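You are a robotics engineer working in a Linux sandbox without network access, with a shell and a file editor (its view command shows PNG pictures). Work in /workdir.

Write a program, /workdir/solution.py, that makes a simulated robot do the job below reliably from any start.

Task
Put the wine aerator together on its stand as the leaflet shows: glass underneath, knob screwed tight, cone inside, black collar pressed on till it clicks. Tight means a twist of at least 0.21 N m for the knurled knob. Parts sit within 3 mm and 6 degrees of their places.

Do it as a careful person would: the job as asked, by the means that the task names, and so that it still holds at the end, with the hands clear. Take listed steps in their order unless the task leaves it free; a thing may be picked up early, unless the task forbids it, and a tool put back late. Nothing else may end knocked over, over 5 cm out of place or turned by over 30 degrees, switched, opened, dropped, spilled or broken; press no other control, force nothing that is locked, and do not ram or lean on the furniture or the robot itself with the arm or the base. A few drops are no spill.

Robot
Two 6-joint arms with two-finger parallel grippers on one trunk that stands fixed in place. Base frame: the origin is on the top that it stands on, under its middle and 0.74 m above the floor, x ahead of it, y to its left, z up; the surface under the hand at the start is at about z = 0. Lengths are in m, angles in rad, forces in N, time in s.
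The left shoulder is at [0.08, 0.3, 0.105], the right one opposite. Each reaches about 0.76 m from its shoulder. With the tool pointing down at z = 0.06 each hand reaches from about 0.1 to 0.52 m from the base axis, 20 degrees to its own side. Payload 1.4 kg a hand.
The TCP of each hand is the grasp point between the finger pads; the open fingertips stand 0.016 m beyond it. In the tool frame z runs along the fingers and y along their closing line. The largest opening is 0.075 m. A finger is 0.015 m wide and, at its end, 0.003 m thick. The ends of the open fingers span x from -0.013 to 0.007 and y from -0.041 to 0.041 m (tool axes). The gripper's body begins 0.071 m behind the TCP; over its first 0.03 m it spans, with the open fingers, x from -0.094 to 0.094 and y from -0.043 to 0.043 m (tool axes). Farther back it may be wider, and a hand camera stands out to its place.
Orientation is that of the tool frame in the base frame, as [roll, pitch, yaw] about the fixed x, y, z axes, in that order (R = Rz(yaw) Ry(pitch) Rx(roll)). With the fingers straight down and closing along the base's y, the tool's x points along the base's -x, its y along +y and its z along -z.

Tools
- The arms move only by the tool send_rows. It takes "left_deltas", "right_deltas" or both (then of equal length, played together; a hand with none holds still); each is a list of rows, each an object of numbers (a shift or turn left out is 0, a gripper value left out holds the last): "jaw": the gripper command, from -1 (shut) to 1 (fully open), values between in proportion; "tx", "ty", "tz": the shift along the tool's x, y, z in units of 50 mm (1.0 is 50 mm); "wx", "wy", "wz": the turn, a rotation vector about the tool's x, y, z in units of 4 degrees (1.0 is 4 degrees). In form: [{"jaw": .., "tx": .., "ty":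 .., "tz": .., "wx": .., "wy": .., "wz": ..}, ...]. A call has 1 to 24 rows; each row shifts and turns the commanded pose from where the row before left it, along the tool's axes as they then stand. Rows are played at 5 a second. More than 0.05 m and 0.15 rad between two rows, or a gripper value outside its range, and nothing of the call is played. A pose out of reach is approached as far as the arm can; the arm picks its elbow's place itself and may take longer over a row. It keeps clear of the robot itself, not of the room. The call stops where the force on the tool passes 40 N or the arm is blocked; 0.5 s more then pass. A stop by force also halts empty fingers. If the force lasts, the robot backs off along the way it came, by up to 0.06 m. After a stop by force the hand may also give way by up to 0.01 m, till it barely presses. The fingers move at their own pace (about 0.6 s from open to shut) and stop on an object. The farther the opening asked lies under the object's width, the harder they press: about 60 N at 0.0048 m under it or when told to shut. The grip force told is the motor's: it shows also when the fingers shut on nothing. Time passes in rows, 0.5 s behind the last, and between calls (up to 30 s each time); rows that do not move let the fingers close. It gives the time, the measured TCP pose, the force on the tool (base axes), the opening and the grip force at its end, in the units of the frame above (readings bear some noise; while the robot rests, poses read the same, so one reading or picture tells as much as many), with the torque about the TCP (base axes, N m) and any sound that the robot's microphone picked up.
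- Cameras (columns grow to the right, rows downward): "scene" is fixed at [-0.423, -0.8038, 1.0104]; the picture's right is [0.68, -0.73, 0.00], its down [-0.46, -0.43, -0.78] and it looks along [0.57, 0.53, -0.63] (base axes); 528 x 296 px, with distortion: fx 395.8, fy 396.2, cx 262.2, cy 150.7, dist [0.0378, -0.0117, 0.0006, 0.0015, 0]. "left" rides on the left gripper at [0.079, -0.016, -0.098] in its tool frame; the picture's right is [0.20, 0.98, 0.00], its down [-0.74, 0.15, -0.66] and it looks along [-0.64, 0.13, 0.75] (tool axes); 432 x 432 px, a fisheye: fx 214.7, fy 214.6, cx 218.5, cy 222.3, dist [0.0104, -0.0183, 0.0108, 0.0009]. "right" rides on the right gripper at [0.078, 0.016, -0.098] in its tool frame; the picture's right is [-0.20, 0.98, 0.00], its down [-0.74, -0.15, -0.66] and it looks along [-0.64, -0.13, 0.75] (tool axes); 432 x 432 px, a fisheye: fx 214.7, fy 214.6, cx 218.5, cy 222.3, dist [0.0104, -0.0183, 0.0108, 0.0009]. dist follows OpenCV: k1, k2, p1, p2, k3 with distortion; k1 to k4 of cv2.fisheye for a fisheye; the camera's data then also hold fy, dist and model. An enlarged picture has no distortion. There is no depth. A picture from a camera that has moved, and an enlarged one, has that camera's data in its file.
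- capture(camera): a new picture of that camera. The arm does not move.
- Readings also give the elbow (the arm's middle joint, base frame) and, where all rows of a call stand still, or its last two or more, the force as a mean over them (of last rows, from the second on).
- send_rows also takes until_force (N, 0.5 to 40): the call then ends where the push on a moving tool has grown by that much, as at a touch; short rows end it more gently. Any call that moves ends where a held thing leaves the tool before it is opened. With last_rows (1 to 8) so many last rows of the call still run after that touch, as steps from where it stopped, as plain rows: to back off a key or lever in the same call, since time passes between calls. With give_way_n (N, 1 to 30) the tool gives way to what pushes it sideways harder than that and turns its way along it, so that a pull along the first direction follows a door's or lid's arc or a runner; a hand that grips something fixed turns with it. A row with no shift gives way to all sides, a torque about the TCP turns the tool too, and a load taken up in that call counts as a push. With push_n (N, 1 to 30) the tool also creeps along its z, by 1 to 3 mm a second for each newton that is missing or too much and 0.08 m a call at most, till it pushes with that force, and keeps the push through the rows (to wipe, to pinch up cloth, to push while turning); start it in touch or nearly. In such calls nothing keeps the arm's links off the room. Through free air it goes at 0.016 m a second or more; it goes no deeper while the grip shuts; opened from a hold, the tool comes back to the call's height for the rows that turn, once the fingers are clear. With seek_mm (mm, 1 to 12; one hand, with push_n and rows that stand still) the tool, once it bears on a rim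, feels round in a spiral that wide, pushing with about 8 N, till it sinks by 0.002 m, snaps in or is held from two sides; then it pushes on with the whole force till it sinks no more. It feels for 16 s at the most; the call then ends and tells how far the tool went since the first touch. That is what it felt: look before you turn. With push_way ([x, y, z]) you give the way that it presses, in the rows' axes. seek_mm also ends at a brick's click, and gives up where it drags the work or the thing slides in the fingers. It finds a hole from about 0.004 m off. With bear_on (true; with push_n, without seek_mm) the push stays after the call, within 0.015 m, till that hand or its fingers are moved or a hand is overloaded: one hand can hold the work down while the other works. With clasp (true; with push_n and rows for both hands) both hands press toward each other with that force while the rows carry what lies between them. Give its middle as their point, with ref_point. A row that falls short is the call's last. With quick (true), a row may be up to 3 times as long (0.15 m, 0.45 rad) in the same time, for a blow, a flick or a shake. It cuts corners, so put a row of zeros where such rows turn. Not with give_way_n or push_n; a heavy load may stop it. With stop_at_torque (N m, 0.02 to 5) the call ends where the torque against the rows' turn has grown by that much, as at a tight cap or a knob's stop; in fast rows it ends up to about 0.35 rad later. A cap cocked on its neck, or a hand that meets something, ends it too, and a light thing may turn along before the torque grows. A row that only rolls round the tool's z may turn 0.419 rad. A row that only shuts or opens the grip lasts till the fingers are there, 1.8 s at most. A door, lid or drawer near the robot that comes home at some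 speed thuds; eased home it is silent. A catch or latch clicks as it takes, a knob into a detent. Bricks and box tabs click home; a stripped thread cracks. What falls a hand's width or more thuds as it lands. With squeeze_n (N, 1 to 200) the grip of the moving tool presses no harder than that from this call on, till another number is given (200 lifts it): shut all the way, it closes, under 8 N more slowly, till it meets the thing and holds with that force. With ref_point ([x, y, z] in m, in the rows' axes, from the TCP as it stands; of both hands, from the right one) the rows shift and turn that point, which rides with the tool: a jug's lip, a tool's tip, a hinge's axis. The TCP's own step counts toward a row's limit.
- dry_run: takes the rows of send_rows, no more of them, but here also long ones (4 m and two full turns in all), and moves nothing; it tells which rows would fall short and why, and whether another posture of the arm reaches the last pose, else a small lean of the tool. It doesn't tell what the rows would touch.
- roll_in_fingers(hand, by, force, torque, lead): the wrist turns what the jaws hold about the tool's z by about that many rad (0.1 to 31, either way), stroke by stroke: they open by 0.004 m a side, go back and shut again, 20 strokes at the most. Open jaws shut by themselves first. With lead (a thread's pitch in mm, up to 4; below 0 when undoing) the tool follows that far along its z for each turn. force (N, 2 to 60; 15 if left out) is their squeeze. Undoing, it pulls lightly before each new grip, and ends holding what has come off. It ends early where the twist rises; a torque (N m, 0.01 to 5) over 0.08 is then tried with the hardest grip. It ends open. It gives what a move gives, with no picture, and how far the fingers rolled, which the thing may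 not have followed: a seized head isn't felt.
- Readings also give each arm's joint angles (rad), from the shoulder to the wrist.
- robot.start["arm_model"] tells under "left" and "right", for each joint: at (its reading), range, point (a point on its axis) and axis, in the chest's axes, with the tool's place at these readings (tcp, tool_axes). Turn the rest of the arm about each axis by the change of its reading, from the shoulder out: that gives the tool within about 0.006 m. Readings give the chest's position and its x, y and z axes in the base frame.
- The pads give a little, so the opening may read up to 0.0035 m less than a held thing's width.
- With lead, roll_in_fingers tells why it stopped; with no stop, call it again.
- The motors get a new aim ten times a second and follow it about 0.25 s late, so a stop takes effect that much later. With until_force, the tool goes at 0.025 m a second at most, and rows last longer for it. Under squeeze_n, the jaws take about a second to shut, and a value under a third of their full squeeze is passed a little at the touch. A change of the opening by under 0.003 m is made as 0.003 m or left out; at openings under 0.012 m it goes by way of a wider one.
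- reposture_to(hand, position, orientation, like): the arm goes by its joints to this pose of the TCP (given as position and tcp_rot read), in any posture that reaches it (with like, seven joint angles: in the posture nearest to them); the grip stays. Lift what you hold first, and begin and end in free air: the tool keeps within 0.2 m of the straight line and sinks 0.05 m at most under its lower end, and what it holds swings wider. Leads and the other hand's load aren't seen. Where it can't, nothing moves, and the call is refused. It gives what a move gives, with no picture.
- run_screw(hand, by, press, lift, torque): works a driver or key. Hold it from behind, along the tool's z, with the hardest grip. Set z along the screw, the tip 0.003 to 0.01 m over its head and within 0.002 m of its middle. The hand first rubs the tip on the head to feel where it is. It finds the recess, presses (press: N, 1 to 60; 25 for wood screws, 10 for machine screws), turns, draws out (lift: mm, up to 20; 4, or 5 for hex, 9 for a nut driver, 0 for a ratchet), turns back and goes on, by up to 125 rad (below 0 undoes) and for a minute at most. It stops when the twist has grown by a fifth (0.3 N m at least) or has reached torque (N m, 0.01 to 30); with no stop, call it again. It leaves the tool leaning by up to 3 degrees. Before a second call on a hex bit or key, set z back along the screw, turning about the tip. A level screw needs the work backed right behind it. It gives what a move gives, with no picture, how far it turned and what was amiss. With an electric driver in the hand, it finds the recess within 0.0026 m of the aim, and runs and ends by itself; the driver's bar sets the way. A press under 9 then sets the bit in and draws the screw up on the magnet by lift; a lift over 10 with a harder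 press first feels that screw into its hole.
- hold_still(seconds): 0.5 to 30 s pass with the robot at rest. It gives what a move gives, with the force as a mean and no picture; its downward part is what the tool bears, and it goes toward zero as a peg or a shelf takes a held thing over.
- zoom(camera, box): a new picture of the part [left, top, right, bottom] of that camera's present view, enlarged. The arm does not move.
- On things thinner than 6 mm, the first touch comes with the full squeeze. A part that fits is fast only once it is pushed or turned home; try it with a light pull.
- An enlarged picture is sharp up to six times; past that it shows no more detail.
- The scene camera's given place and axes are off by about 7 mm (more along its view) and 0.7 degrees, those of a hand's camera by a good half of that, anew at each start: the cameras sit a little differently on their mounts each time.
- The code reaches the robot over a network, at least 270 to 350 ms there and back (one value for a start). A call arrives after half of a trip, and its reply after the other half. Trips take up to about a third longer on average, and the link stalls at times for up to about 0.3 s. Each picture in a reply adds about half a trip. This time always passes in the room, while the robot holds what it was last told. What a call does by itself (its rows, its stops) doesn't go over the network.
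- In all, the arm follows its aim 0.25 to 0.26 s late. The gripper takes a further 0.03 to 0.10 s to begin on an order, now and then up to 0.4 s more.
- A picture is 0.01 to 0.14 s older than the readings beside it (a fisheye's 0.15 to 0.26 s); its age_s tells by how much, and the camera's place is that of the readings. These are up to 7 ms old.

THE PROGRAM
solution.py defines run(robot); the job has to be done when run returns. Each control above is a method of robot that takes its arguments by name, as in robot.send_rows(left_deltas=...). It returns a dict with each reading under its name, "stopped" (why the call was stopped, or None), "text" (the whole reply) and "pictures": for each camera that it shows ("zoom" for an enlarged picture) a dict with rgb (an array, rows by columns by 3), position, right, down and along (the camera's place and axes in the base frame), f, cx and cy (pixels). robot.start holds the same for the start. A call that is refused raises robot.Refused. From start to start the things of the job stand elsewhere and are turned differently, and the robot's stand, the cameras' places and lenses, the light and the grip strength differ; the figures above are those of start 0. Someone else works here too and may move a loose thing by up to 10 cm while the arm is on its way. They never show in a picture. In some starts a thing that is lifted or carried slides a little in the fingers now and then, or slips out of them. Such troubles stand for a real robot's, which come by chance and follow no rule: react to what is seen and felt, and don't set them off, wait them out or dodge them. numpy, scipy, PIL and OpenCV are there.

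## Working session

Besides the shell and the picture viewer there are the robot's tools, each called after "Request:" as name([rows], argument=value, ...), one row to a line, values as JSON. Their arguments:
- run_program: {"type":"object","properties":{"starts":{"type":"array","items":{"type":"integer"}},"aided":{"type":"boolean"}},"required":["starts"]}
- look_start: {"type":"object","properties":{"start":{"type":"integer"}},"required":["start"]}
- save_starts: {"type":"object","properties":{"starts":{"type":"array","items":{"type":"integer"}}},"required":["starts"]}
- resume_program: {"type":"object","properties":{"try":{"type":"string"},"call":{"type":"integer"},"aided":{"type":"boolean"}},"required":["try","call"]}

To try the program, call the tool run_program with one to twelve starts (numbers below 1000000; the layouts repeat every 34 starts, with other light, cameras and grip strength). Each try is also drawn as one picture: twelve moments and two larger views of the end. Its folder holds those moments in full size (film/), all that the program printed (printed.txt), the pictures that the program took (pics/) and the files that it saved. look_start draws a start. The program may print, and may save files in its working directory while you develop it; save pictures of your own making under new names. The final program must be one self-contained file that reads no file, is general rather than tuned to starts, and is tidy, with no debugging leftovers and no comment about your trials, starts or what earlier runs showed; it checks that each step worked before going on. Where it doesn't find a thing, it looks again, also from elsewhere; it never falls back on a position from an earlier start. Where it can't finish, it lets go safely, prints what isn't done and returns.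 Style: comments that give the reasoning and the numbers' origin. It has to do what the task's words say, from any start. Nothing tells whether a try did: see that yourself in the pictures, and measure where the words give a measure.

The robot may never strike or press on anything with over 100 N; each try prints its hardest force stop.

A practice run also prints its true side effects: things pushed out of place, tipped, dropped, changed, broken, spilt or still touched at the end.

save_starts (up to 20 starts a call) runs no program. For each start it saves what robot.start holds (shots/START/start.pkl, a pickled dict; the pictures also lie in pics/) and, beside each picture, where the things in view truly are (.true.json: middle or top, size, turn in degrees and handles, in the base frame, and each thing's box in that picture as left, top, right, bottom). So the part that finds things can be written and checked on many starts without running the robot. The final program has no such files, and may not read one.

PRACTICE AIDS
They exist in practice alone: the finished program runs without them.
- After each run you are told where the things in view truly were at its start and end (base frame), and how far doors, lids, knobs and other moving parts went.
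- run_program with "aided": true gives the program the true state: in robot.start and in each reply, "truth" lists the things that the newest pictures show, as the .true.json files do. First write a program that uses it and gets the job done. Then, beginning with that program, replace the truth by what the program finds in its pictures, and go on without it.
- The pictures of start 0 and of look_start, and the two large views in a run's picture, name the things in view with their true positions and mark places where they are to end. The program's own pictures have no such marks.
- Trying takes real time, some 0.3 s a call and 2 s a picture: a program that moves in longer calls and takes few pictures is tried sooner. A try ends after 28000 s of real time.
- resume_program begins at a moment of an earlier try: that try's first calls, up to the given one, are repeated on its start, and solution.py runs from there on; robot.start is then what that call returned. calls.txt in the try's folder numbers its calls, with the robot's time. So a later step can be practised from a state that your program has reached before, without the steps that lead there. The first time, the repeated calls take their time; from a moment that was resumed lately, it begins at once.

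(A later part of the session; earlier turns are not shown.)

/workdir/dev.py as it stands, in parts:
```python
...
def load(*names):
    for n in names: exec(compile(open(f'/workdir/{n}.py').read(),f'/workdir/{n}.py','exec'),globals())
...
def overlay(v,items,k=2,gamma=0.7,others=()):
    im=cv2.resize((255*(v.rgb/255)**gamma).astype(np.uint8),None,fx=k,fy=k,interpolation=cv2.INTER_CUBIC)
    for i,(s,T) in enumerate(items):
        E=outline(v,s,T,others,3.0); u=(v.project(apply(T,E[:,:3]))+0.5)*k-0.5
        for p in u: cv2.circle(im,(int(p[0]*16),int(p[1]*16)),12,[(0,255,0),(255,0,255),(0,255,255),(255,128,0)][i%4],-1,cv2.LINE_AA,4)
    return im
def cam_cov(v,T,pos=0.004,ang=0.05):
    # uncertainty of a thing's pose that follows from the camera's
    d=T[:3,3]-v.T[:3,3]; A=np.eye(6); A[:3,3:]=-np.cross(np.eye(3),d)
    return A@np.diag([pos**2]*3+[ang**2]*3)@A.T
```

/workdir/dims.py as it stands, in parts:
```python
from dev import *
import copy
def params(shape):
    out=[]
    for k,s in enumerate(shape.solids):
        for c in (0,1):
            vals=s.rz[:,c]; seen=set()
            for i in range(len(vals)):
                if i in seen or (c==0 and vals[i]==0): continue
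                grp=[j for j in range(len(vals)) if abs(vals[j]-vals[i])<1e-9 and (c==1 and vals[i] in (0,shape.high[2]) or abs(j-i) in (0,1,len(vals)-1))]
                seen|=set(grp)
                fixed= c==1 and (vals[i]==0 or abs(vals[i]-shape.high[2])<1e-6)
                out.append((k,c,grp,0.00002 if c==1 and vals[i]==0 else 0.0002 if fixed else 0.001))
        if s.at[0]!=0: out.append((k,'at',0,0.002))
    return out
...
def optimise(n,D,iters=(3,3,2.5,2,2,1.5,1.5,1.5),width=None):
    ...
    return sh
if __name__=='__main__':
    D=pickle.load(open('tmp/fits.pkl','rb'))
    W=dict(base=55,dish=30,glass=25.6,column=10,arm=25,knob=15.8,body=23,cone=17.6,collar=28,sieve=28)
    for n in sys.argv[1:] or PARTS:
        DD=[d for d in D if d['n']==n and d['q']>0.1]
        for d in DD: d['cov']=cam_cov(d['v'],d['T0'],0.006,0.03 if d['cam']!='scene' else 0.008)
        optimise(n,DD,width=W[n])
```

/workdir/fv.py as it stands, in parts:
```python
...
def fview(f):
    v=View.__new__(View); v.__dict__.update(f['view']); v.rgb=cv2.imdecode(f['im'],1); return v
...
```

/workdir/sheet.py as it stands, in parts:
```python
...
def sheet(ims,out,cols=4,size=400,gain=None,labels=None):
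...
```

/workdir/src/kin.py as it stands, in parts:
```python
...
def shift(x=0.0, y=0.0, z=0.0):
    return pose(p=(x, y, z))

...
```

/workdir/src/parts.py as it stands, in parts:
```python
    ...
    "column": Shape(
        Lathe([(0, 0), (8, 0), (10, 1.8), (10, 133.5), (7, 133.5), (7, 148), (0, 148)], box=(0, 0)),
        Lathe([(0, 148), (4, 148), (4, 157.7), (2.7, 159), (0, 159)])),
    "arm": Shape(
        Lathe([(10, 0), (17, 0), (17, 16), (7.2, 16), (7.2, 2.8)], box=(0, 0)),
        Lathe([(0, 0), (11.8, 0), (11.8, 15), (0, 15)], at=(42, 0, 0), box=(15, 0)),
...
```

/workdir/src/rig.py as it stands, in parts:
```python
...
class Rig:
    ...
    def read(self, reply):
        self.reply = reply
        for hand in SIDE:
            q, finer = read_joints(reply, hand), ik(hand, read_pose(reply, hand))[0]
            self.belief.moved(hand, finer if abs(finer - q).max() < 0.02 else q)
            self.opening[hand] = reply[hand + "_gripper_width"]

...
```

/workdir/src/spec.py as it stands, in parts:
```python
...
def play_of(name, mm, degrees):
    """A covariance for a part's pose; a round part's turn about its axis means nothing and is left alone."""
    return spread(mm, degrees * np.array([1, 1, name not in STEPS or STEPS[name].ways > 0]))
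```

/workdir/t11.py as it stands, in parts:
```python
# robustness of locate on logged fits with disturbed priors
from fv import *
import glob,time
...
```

View /workdir/tmp/a.png

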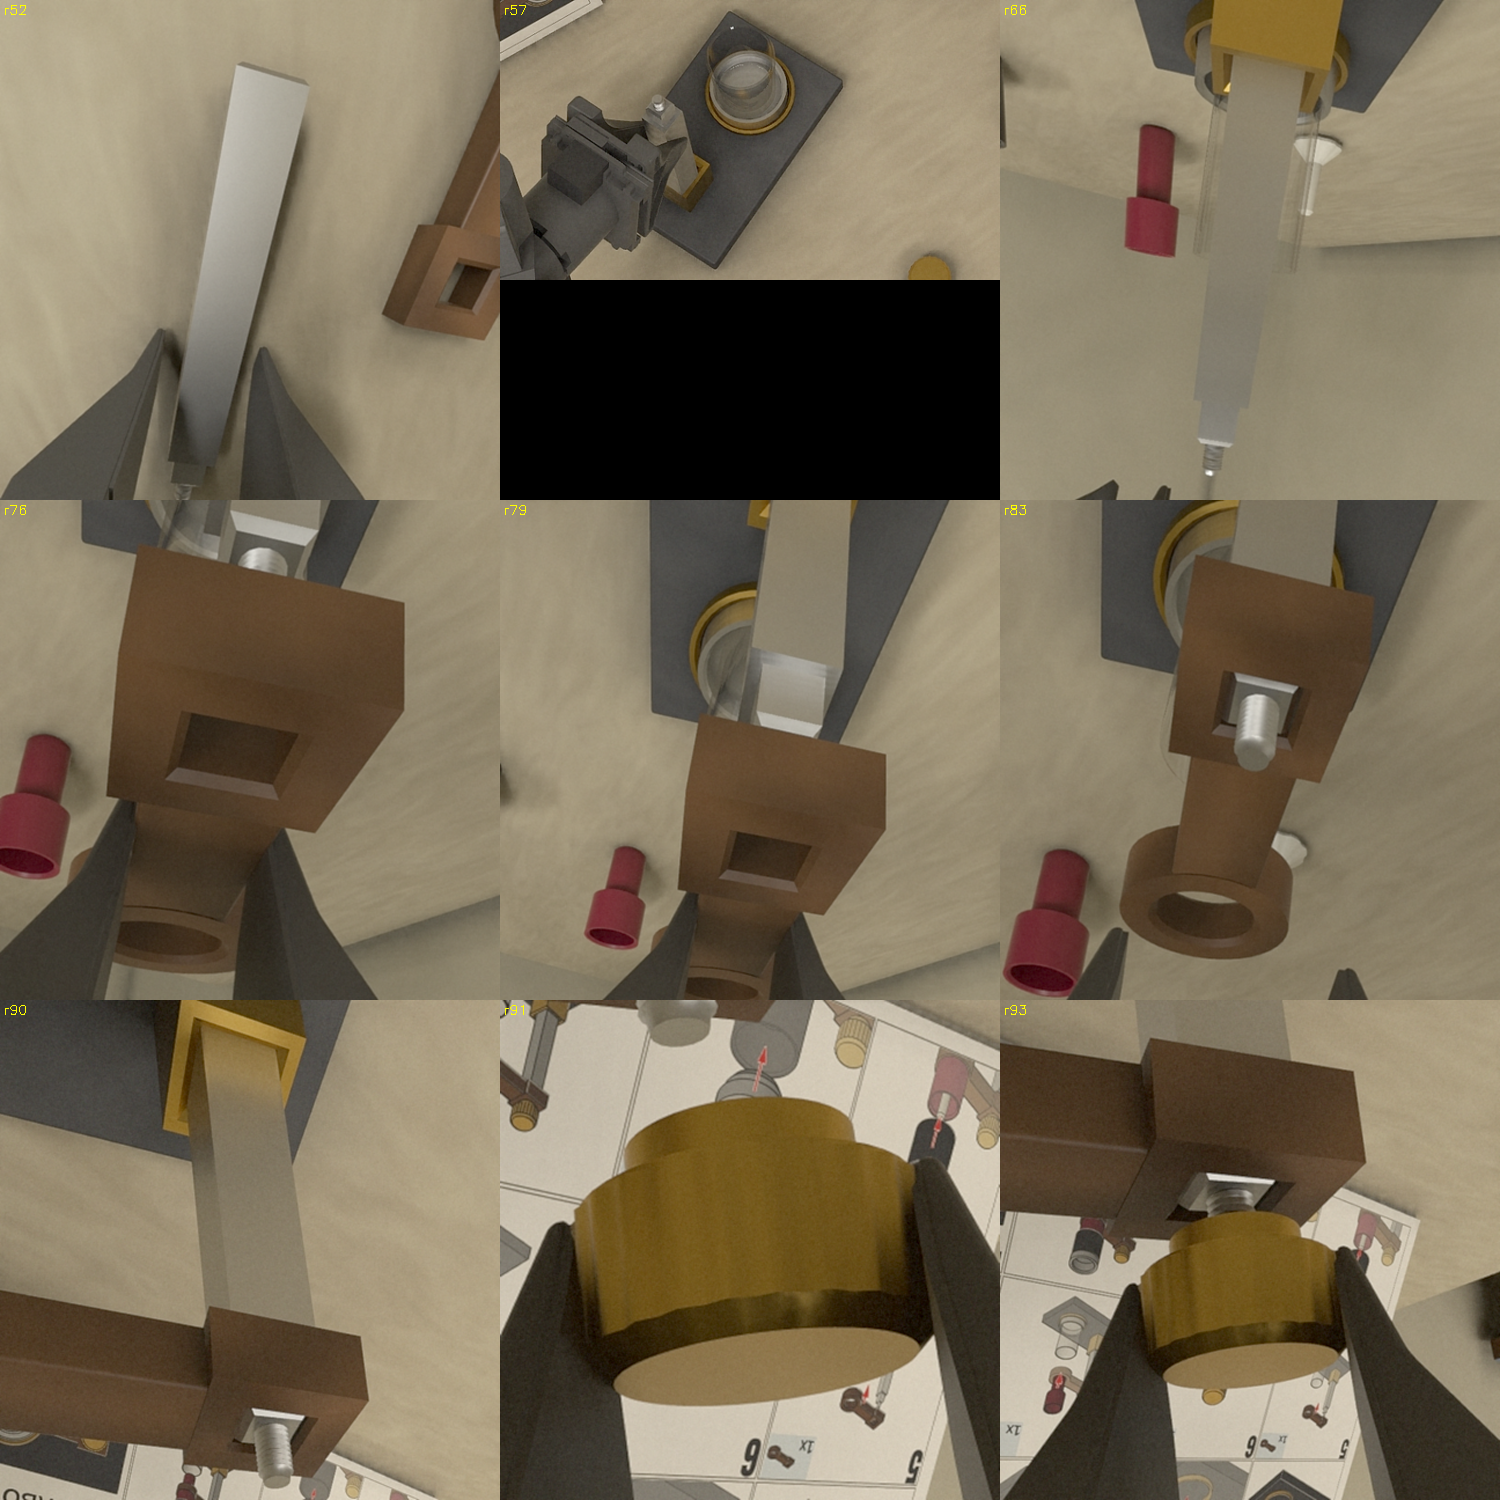

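```bash
cd /workdir && python - <<'E'
s=open('dims.py').read()
s=s[:s.index("if __name__")].replace("from dev import *","from fv import *")
s=s.replace('''                fixed= c==1 and (vals[i]==0 or abs(vals[i]-shape.high[2])<1e-6)
                out.append((k,c,grp,0.00002 if c==1 and vals[i]==0 else 0.0002 if fixed else 0.001))''','''                out.append((k,c,grp,0.00002 if c==1 and abs(vals[i]-FIX/1000)<1e-7 else 0.001))''')
s=s.replace("(c==1 and vals[i] in (0,shape.high[2]) or abs(j-i) in (0,1,len(vals)-1))","(c==1 and vals[i] in (vals.min(),vals.max()) or abs(j-i) in (0,1,len(vals)-1))")
s+='''
if __name__=='__main__':
    import glob
    n=sys.argv[1]; FIX=float(sys.argv[2]); W=float(sys.argv[3]); dz=float(sys.argv[4]); D=[]
    for pat in sys.argv[5:]:
      for run in sorted(glob.glob('runs/%s*/fits.pkl'%pat)):
        for f in pickle.load(open(run,'rb')):
            if f['name']==n and f['q']>0.22 and f['view']['camera']!='scene':
                v=fview(f); T=f['T']@shift(z=dz/1000); D.append(dict(v=v,T=T,T0=T,cov=cam_cov(v,T,0.002,0.008)+play_of(n,.5,.3),others=scr(f),f=f))
    D=D[::max(1,len(D)//45)]; print(len(D))
    sh=optimise(n,D,width=W)
    pick=D[::max(1,len(D)//6)][:6]
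    sheet([overlay(d['v'],[(sh,d['T'])],others=d['others']) for d in pick],'tmp/a.png',3,520)
'''
open('dims.py','w').write(s)
s=open('src/parts.py').read()
s=s.replace("[(0, 0), (8, 0), (10, 1.8), (10, 133.5), (7, 133.5), (7, 148), (0, 148)]","[(0, -3.5), (8, -3.5), (10, -1.7), (10, 130), (7, 130), (7, 143), (5.5, 145), (0, 145)]")
s=s.replace("[(0, 148), (4, 148), (4, 157.7), (2.7, 159), (0, 159)]","[(0, 145), (4, 145), (4, 156), (2.7, 157.5), (0, 157.5)]")
s=s.replace("[(10, 0), (17, 0), (17, 16), (7.2, 16), (7.2, 2.8)]","[(9, 0), (17, 0), (17, 16), (9, 16), (7.3, 14), (7.3, 2)]")
open('src/parts.py','w').write(s)
E
python dims.py column 130 10 3.5 017
```

```text
22
column at 0.0 (0.0,-3.5|0.0,0.4) (7.8,-3.5|0.3,0.4) (10.0,-1.7|0.0,0.4) (10.0,130.0|0.0,0.0) (7.0,130.0|0.0,0.0) (7.0,143.9|0.0,0.1) (5.6,144.8|0.1,0.1) (0.0,144.8|0.0,0.1)
column at 0.0 (0.0,145.0|0.0,0.1) (3.9,145.0|0.0,0.1) (3.9,156.2|0.0,0.2) (3.0,157.5|0.1,0.2) (0.0,157.5|0.0,0.2)
   q [0.48 0.44 0.46 0.48 0.54 0.65 0.66 0.54 0.53 0.62 0.42 0.41 0.38 0.49 0.44 0.45 0.59 0.55 0.35 0.42 0.5  0.22]
```

View /workdir/tmp/a.png

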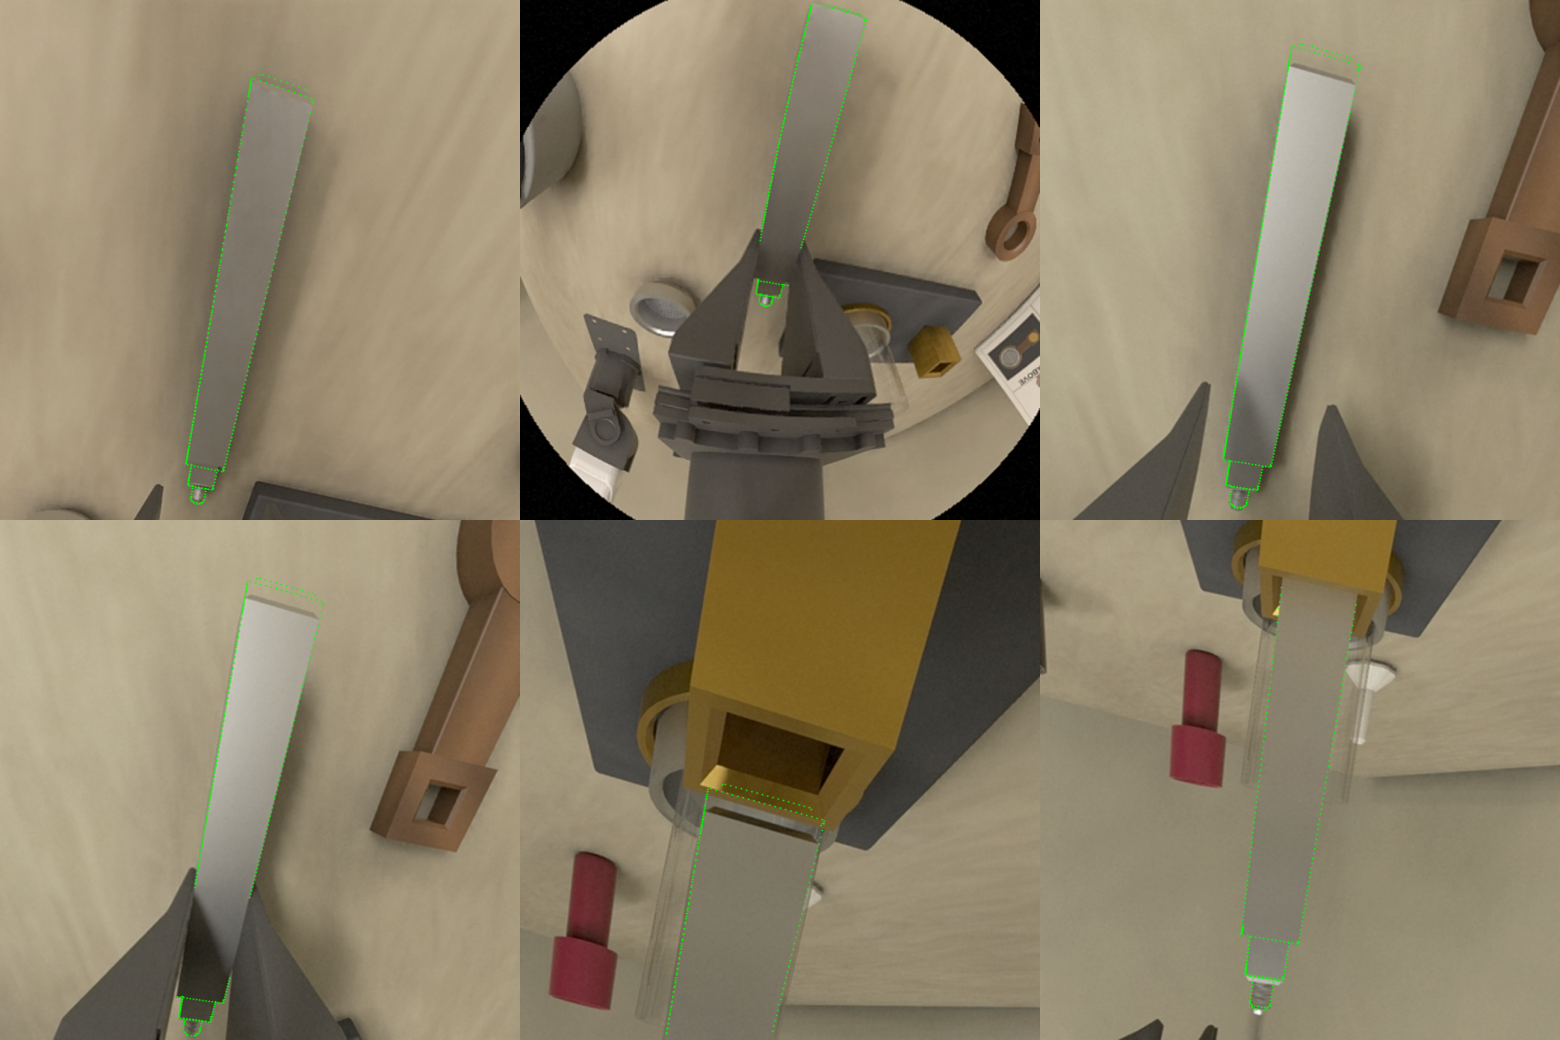

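```bash
cd /workdir && ls && wc -l src/*.py exp/*.py
```

```text
dev.py
dims.py
exp
fing.py
fv.py
lay.py
mk.sh
pics
runs
sheet.py
shots
solution.py
src
start0
survey.py
t.py
t10.py
t11.py
t2.py
t3.py
t4.py
t5.py
t6.py
t7.py
t8.py
t9.py
tmp
   95 src/belief.py
   87 src/body.py
   43 src/cam.py
  169 src/fit.py
  116 src/job.py
  119 src/kin.py
   21 src/parts.py
  138 src/plan.py
  168 src/rig.py
  118 src/shape.py
   40 src/spec.py
   49 exp/common.py
   21 exp/e1.py
   24 exp/e2.py
   16 exp/e3.py
   18 exp/e4.py
   18 exp/e5.py
   27 exp/e6.py
   32 exp/e7.py
   19 exp/e8.py
   15 exp/e9.py
   38 exp/harness.py
    9 exp/util.py
 1400 total
```

```bash
cd /workdir && cat src/kin.py src/cam.py src/shape.py src/parts.py
```

```text
import copy
import dataclasses
import functools
import itertools

import cv2
import numpy as np
from scipy.spatial import ConvexHull
from scipy.spatial.transform import Rotation

UP = np.array([0.0, 0.0, 1.0])

def unit(v):
    v = np.asarray(v, float)
    return v / np.maximum(np.linalg.norm(v, axis=-1, keepdims=True), 1e-12)

def rot(v):
    return Rotation.from_rotvec(v).as_matrix()

def rotvec(R):
    return Rotation.from_matrix(R).as_rotvec()

def pose(R=np.eye(3), p=(0, 0, 0)):
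    R, p = np.asarray(R, float), np.asarray(p, float)
    T = np.zeros(np.broadcast_shapes(R.shape[:-2], p.shape[:-1]) + (4, 4))
    T[..., :3, :3], T[..., :3, 3], T[..., 3, 3] = R, p, 1
    return T

def inv(T):
    Rt = np.swapaxes(T[..., :3, :3], -1, -2)
    return pose(Rt, -(Rt @ T[..., :3, 3:])[..., 0])

def apply(T, P):
    return np.asarray(P) @ np.swapaxes(T[..., :3, :3], -1, -2) + (T[:3, 3] if T.ndim == 2 else T[..., None, :3, 3])

def turn(axis, a):
    a = np.asarray(a, float)
    i, j = (axis + 1) % 3, (axis + 2) % 3
    T = np.zeros(a.shape + (4, 4))
    T[..., axis, axis] = T[..., 3, 3] = 1
    T[..., i, i] = T[..., j, j] = np.cos(a)
    T[..., j, i] = np.sin(a)
    T[..., i, j] = -np.sin(a)
    return T

def shift(x=0.0, y=0.0, z=0.0):
    return pose(p=(x, y, z))

SIDE = {"left": 1, "right": -1}
OTHER = {"left": "right", "right": "left"}
UPPER, FORE, FORE_UP, WRIST = 0.264, 0.245, 0.06, 0.0739
TCP_OFF = np.array([0.044, 0.0, 0.1662])
Q_LOW = np.array([-2.583, -1.536, 0.035, -1.536, -1.536, -2.059])
Q_HIGH = np.array([3.019, 2.059, 3.054, 1.536, 1.536, 2.059])

def links(hand, q):
    q = np.asarray(q, float)
    s = SIDE[hand]
    a = shift(0.06, 0.3 * s, 0.105) @ turn(2, -s * q[..., 0]) @ shift(0.02) @ turn(1, q[..., 1])
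    b = a @ shift(z=UPPER) @ turn(1, q[..., 2])
    c = b @ shift(-FORE_UP, 0, FORE) @ turn(1, q[..., 3])
    d = c @ shift(z=WRIST) @ turn(0, -s * q[..., 4])
    e = d @ turn(2, -s * q[..., 5]) @ pose(p=TCP_OFF)
    return a, b, c, d, e

def fk(hand, q):
    return links(hand, q)[-1]

def ik(hand, T):
    s = SIDE[hand]
    R = T[..., :3, :3]
    w = T[..., :3, 3] - R @ TCP_OFF - [0.06, 0.3 * s, 0.105]
    yaw = np.arctan2(w[..., 1], w[..., 0])
    R = turn(2, -yaw)[..., :3, :3] @ R
    side = -np.arcsin(np.clip(R[..., 1, 2], -1, 1))
    pitch = np.arctan2(R[..., 0, 2], R[..., 2, 2]) % (2 * np.pi)
    roll = np.arctan2(R[..., 1, 0], R[..., 1, 1])
    r = np.hypot(w[..., 0], w[..., 1]) - 0.02 - WRIST * np.sin(pitch)
    z = w[..., 2] - WRIST * np.cos(pitch)
    fore = np.hypot(FORE, FORE_UP)
    c = (r * r + z * z - UPPER ** 2 - fore ** 2) / (2 * UPPER * fore)
    bend = np.arccos(np.clip(c, -1, 0.98))
    q1 = np.arctan2(r, z) - np.arctan2(fore * np.sin(bend), UPPER + fore * np.cos(bend))
    q2 = bend + np.arctan2(FORE_UP, FORE)
    q = np.stack([-s * yaw, q1, q2, pitch - q1 - q2, -s * side, -s * roll], -1)
    margin = np.minimum(q - Q_LOW, Q_HIGH - q).min(-1)
    return q, np.minimum(margin, np.where(c < 0.98, bend - 0.35, 0.83 - c))

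def read_pose(r, hand):
    return pose(Rotation.from_euler("xyz", r[hand + "_tcp_rot"]).as_matrix(), r[hand + "_position"])

def read_joints(r, hand):
    return np.array(r[hand + "_joint angles"])[[0, 1, 3, 4, 5, 6]] - [0, 0, 0, 0, np.pi / 2, 0]

def skew(p):
    return np.cross(np.eye(3), p)

def joint_twists(hand, q):
    a, b, c, d, _ = links(hand, q)
    s = SIDE[hand]
    axes = np.array([-s * UP, a[:3, 1], b[:3, 1], c[:3, 1], -s * d[:3, 0], -s * d[:3, 2]])
    points = np.array([[0.06, 0.3 * s, 0], a[:3, 3], b[:3, 3], c[:3, 3], d[:3, 3], d[:3, 3]])
    return np.c_[np.cross(points, axes), axes].T

def own_twists(T):
    R = T[:3, :3]
    return np.block([[R, skew(T[:3, 3]) @ R], [np.zeros((3, 3)), R]])

def about(p):
    return np.block([[np.eye(3), -skew(p)], [np.zeros((3, 3)), np.eye(3)]])

def between(A, B):
    return np.r_[B[:3, 3] - A[:3, 3], rotvec(B[:3, :3] @ A[:3, :3].T)]

def line(A, B, step, angle=0.1):
    d = between(A, B)
    n = int(max(1, np.ceil(np.linalg.norm(d[:3]) / step), np.ceil(np.linalg.norm(d[3:]) / angle)))
    u = np.arange(1, n + 1)[:, None] / n
    return pose(rot(u * d[3:]) @ A[:3, :3], A[:3, 3] + u * d[:3])

class View:
    def __init__(self, pic):
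        self.rgb = pic["rgb"]
        self.T = pose(Rotation.from_matrix(np.array([pic["right"], pic["down"], pic["along"]]).T).as_matrix(), pic["position"])
        self.f = np.array([pic["f"], pic.get("fy", pic["f"])])
        self.c = np.array([pic["cx"], pic["cy"]])
        self.model = pic.get("model")
        self.dist = pic.get("dist")
        self.size = np.array(self.rgb.shape[1::-1])

    def pixels(self, P):
        x, y, z = P[..., 0], P[..., 1], P[..., 2]
        if self.model == "fisheye":
            k, r = self.dist, np.hypot(x, y) + 1e-12
            t = np.minimum(np.arctan2(r, z), 1.5)
            s = t * (1 + t * t * (k[0] + t * t * (k[1] + t * t * (k[2] + t * t * k[3])))) / r
            x, y = x * s, y * s
        else:
            z = np.maximum(z, 1e-3)
            x, y = x / z, y / z
            if self.model == "radial":
                k, r2 = self.dist, np.minimum(x * x + y * y, 2.0)
                s = 1 + r2 * (k[0] + r2 * (k[1] + r2 * k[4]))
                x, y = x * s + 2 * k[2] * x * y + k[3] * (r2 + 2 * x * x), y * s + k[2] * (r2 + 2 * y * y) + 2 * k[3] * x * y
        return np.stack([x * float(self.f[0]) + float(self.c[0]), y * float(self.f[1]) + float(self.c[1])], -1)

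    def project(self, P):
        return self.pixels((np.asarray(P) - self.T[:3, 3]) @ self.T[:3, :3])

    def box(self, P):
        """The pixel box to enlarge so as to see the points P. A fisheye's enlargement spans the box's straightened corners."""
        C = (P - self.T[:3, 3]) @ self.T[:3, :3]
        flat = np.clip(C[:, :2] / np.maximum(C[:, 2:], 0.01), -1.5, 1.5)
        middle = (flat.min(0) + flat.max(0)) / 2
        half = self.size / self.f * max((np.ptp(flat, axis=0) * self.f / self.size).max(), 1 / 6) / 2
        if half.max() > 0.8:
            return None
        t, o = np.linspace(-1, 1, 9), np.ones(9)
        left, top, right, bottom = (self.pixels(np.c_[middle + half * np.c_[x, y], o]) for x, y in ((-o, t), (t, -o), (o, t), (t, o)))
        low = np.clip([left[:, 0].max(), top[:, 1].max()], 0, self.size - 24)
        high = np.clip([right[:, 0].min(), bottom[:, 1].min()], low + 24, self.size)
        return [*low.tolist(), *high.tolist()]

def edge_points(a, b, step, weight):
    n = max(1, int(round(np.linalg.norm(b - a) / step)))
    t = (np.arange(n)[:, None] + 0.5) / n
    return np.c_[a + t * (b - a), np.tile(unit(b - a), (n, 1)), np.full(n, weight)]


class Lathe:
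    CELL = 0.00025

    def __init__(self, profile, at=(0, 0, 0), box=None):
        p = np.array([(*v, 1)[:3] for v in profile], float)
        self.rz, self.weight = p[:, :2] / 1000, p[:, 2]
        self.at = np.array(at) / 1000
        self.box = None if box is None else np.array(box) / 1000
        self.table = None

    def raster(self):
        self.cell = max(self.CELL, np.ptp(self.rz, axis=0).max() / 800)
        self.low, self.high = np.array([0, self.rz[:, 1].min() - 0.002]), self.rz.max(0) + 0.002
        grid = np.stack(np.meshgrid(*[np.arange(a, b + self.cell, self.cell) for a, b in zip(self.low, self.high)], indexing="ij"), -1)
        poly = np.where((self.rz[:, :1] == 0) & (np.arange(2) == 0), -1.0, self.rz)
        poly = np.array([q for a, b, c in zip(self.rz, poly, np.roll(self.rz, 1, 0)) for q in ((a,) if a[0] else (b, a) if c[0] == 0 else (a, b))])
        dist, inside = np.full(grid.shape[:2], np.inf), np.zeros(grid.shape[:2], bool)
        for a, b in zip(poly, np.roll(poly, -1, 0)):
            t = np.clip((grid - a) @ (b - a) / max((b - a) @ (b - a), 1e-12), 0, 1)
            dist = np.minimum(dist, np.linalg.norm(grid - a - t[..., None] * (b - a), axis=-1))
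            if a[1] != b[1]:
                cut = a[0] + (grid[..., 1] - a[1]) * (b[0] - a[0]) / (b[1] - a[1])
                inside ^= ((a[1] > grid[..., 1]) != (b[1] > grid[..., 1])) & (grid[..., 0] < cut)
        self.table = np.where(inside, -dist, dist).astype(np.float32)

    def distance(self, P):
        if self.table is None:
            self.raster()
        x, y, z = P[..., 0] - self.at[0], P[..., 1] - self.at[1], P[..., 2] - self.at[2]
        r = np.hypot(x, y) if self.box is None else np.maximum(np.maximum(abs(x) - self.box[0], abs(y) - self.box[1]), 0)
        rc, zc = np.minimum(r, self.high[0]), np.clip(z, self.low[1], self.high[1])
        d = self.table[(rc / self.cell + 0.5).astype(int), ((zc - self.low[1]) / self.cell + 0.5).astype(int)]
        out = np.hypot(r - rc, z - zc)
        return np.where(out > 0, np.hypot(d, out), d)

    def edges(self, eye, step):
        """Points, directions and weights of the creases and, seen from eye, the outlines."""
        out = []

        def corners(r, z):
            return np.c_[np.array([[1, 1], [-1, 1], [-1, -1], [1, -1]]) * (self.box + r), np.full(4, z)]

        x, y, height = eye - self.at
        for (r, z), w, (r2, z2), w2 in zip(self.rz, self.weight, np.roll(self.rz, -1, 0), np.roll(self.weight, -1)):
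            if r == 0:
                continue
            if self.box is not None:
                c = corners(r, z)
                for a, b, e in zip(c, np.roll(c, -1, 0), corners(r2, z2)):
                    if w:
                        out.append(edge_points(a, b, step, w))
                    if r2 and abs(z2 - z) > 0.0045:
                        out.append(edge_points(a, e, step, max(w, w2)))
                continue
            if w:
                t = np.linspace(0, 2 * np.pi, max(8, int(2 * np.pi * r / step)), endpoint=False)
                o = np.ones_like(t)
                out.append(np.c_[r * np.cos(t), r * np.sin(t), z * o, -np.sin(t), np.cos(t), 0 * o, w * o])
            if z2 > z + 0.0035:
                c = (r + (r2 - r) / (z2 - z) * (height - z)) / max(np.hypot(x, y), 1e-6)
                for t in np.arctan2(y, x) + np.array([-1, 1]) * np.arccos(np.clip(c, -1, 1)):
                    way = np.array([np.cos(t), np.sin(t), 0])
                    out.append(edge_points(r * way + z * UP, r2 * way + z2 * UP, step, float(abs(c) < 1)))
        out = np.vstack(out)
        out[:, :3] += self.at
        return out

    def corners(self):
        r = self.rz[:, 0].max() + (np.zeros(2) if self.box is None else self.box)
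        return self.at + np.array([[-r[0], -r[1], self.rz[:, 1].min()], [r[0], r[1], self.rz[:, 1].max()]])


class Shape:
    def __init__(self, *solids, clear=False):
        self.solids, self.clear = solids, clear
        c = np.vstack([s.corners() for s in solids])
        self.low, self.high = c.min(0), c.max(0)
        self.middle, self.radius = (self.low + self.high) / 2, np.linalg.norm(self.high - self.low) / 2

    def distance(self, P):
        return np.min([s.distance(P) for s in self.solids], 0)

    def edges(self, eye, step):
        return np.vstack([s.edges(eye, step) for s in self.solids])

    def hides(self, P, eye, slack=-0.0003):
        """Which points lie behind this shape, by marching along the rays to the eye."""
        hidden = np.zeros(len(P), bool)
        way = unit(eye - P)
        mid = ((self.middle - P) * way).sum(1)
        half = np.sqrt(np.maximum((self.radius + 0.005) ** 2 - ((self.middle - P) ** 2).sum(1) + mid ** 2, 0))
        t, end = np.maximum(mid - half, 0), np.minimum(mid + half, np.linalg.norm(eye - P, axis=1))
        live = np.nonzero(t < end)[0]
        while len(live):
            steps = t[live, None] + np.arange(6) * 0.0012
            d = self.distance(P[live, None] + steps[..., None] * way[live, None])
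            hidden[live] = (d < slack).any(1)
            t[live] = steps[:, -1] + np.maximum(d[:, -1] - slack, 0.0012)
            live = live[~hidden[live] & (t[live] < end[live])]
        return hidden

    def skin(self):
        """Some points that span the surface."""
        P = self.edges(np.array([1.0, 0, 0]), 0.004)[:, :3]
        picked = [0]
        gap = np.linalg.norm(P - P[0], axis=1)
        while len(picked) < 40:
            picked.append(gap.argmax())
            gap = np.minimum(gap, np.linalg.norm(P - P[picked[-1]], axis=1))
        return P[picked]

PARTS = {
    "base": Shape(
        Lathe([(0, 3), (55, 3), (55, 18.8), (53.8, 20), (0, 20)], box=(35, 0)),
        Lathe([(10.3, 20), (16, 20), (16, 63.3), (13.4, 63.3), (10.3, 59.4)], at=(-50, 0, 0), box=(0, 0)),
        Lathe([(30.6, 20), (35, 20), (35, 26), (32.5, 26), (30.6, 23.8)], at=(40, 0, 0))),
    "dish": Shape(Lathe([(0, 0), (28, 0), (30, 2), (30, 17), (27.9, 17), (25.9, 15.4), (25.9, 4), (0, 4)])),
    "glass": Shape(Lathe([(0, 0), (23.1, 0), (25.7, 74), (24, 74, 0), (21.5, 6, 0), (0, 6)]), clear=True),
    "column": Shape(
        Lathe([(0, -3.5), (8, -3.5), (10, -1.7), (10, 130), (7, 130), (7, 143), (5.5, 145), (0, 145)], box=(0, 0)),
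        Lathe([(0, 145), (4, 145), (4, 156), (2.7, 157.5), (0, 157.5)])),
    "arm": Shape(
        Lathe([(9, 0), (17, 0), (17, 16), (9, 16), (7.3, 14), (7.3, 2)], box=(0, 0)),
        Lathe([(0, 0), (11.8, 0), (11.8, 15), (0, 15)], at=(42, 0, 0), box=(15, 0)),
        Lathe([(15.2, 0), (25.4, 0), (25.4, 16), (17.2, 16), (15.2, 14)], at=(90, 0, 0))),
    "knob": Shape(Lathe([(0, 0), (10.8, 0), (10.8, 6.1), (16, 6.1), (16, 19.5), (13.9, 22), (0, 22)])),
    "body": Shape(Lathe([(0, 0), (14, 0), (14.8, 1), (14.8, 49.7), (23, 49.7), (23, 86), (21, 86), (19, 84), (19, 54.5), (0, 54.5)])),
    "cone": Shape(Lathe([(0, 0), (14.7, 0), (17.7, 3.3), (5.6, 13.5), (5.6, 42.8), (3.8, 45), (0, 45)])),
    "collar": Shape(Lathe([(25.4, 0), (28.1, 0), (28.1, 44), (27.2, 44), (25, 42), (25, 20), (19, 16), (19, 13), (23.3, 13), (23.3, 2.7)])),
    "sieve": Shape(Lathe([(0, 0), (20.6, 0), (24.6, 5), (24.6, 11.9), (28.3, 11.9), (28.3, 23), (23.6, 23), (21.5, 21), (21.5, 5.6), (0, 5.6)])),
}
```

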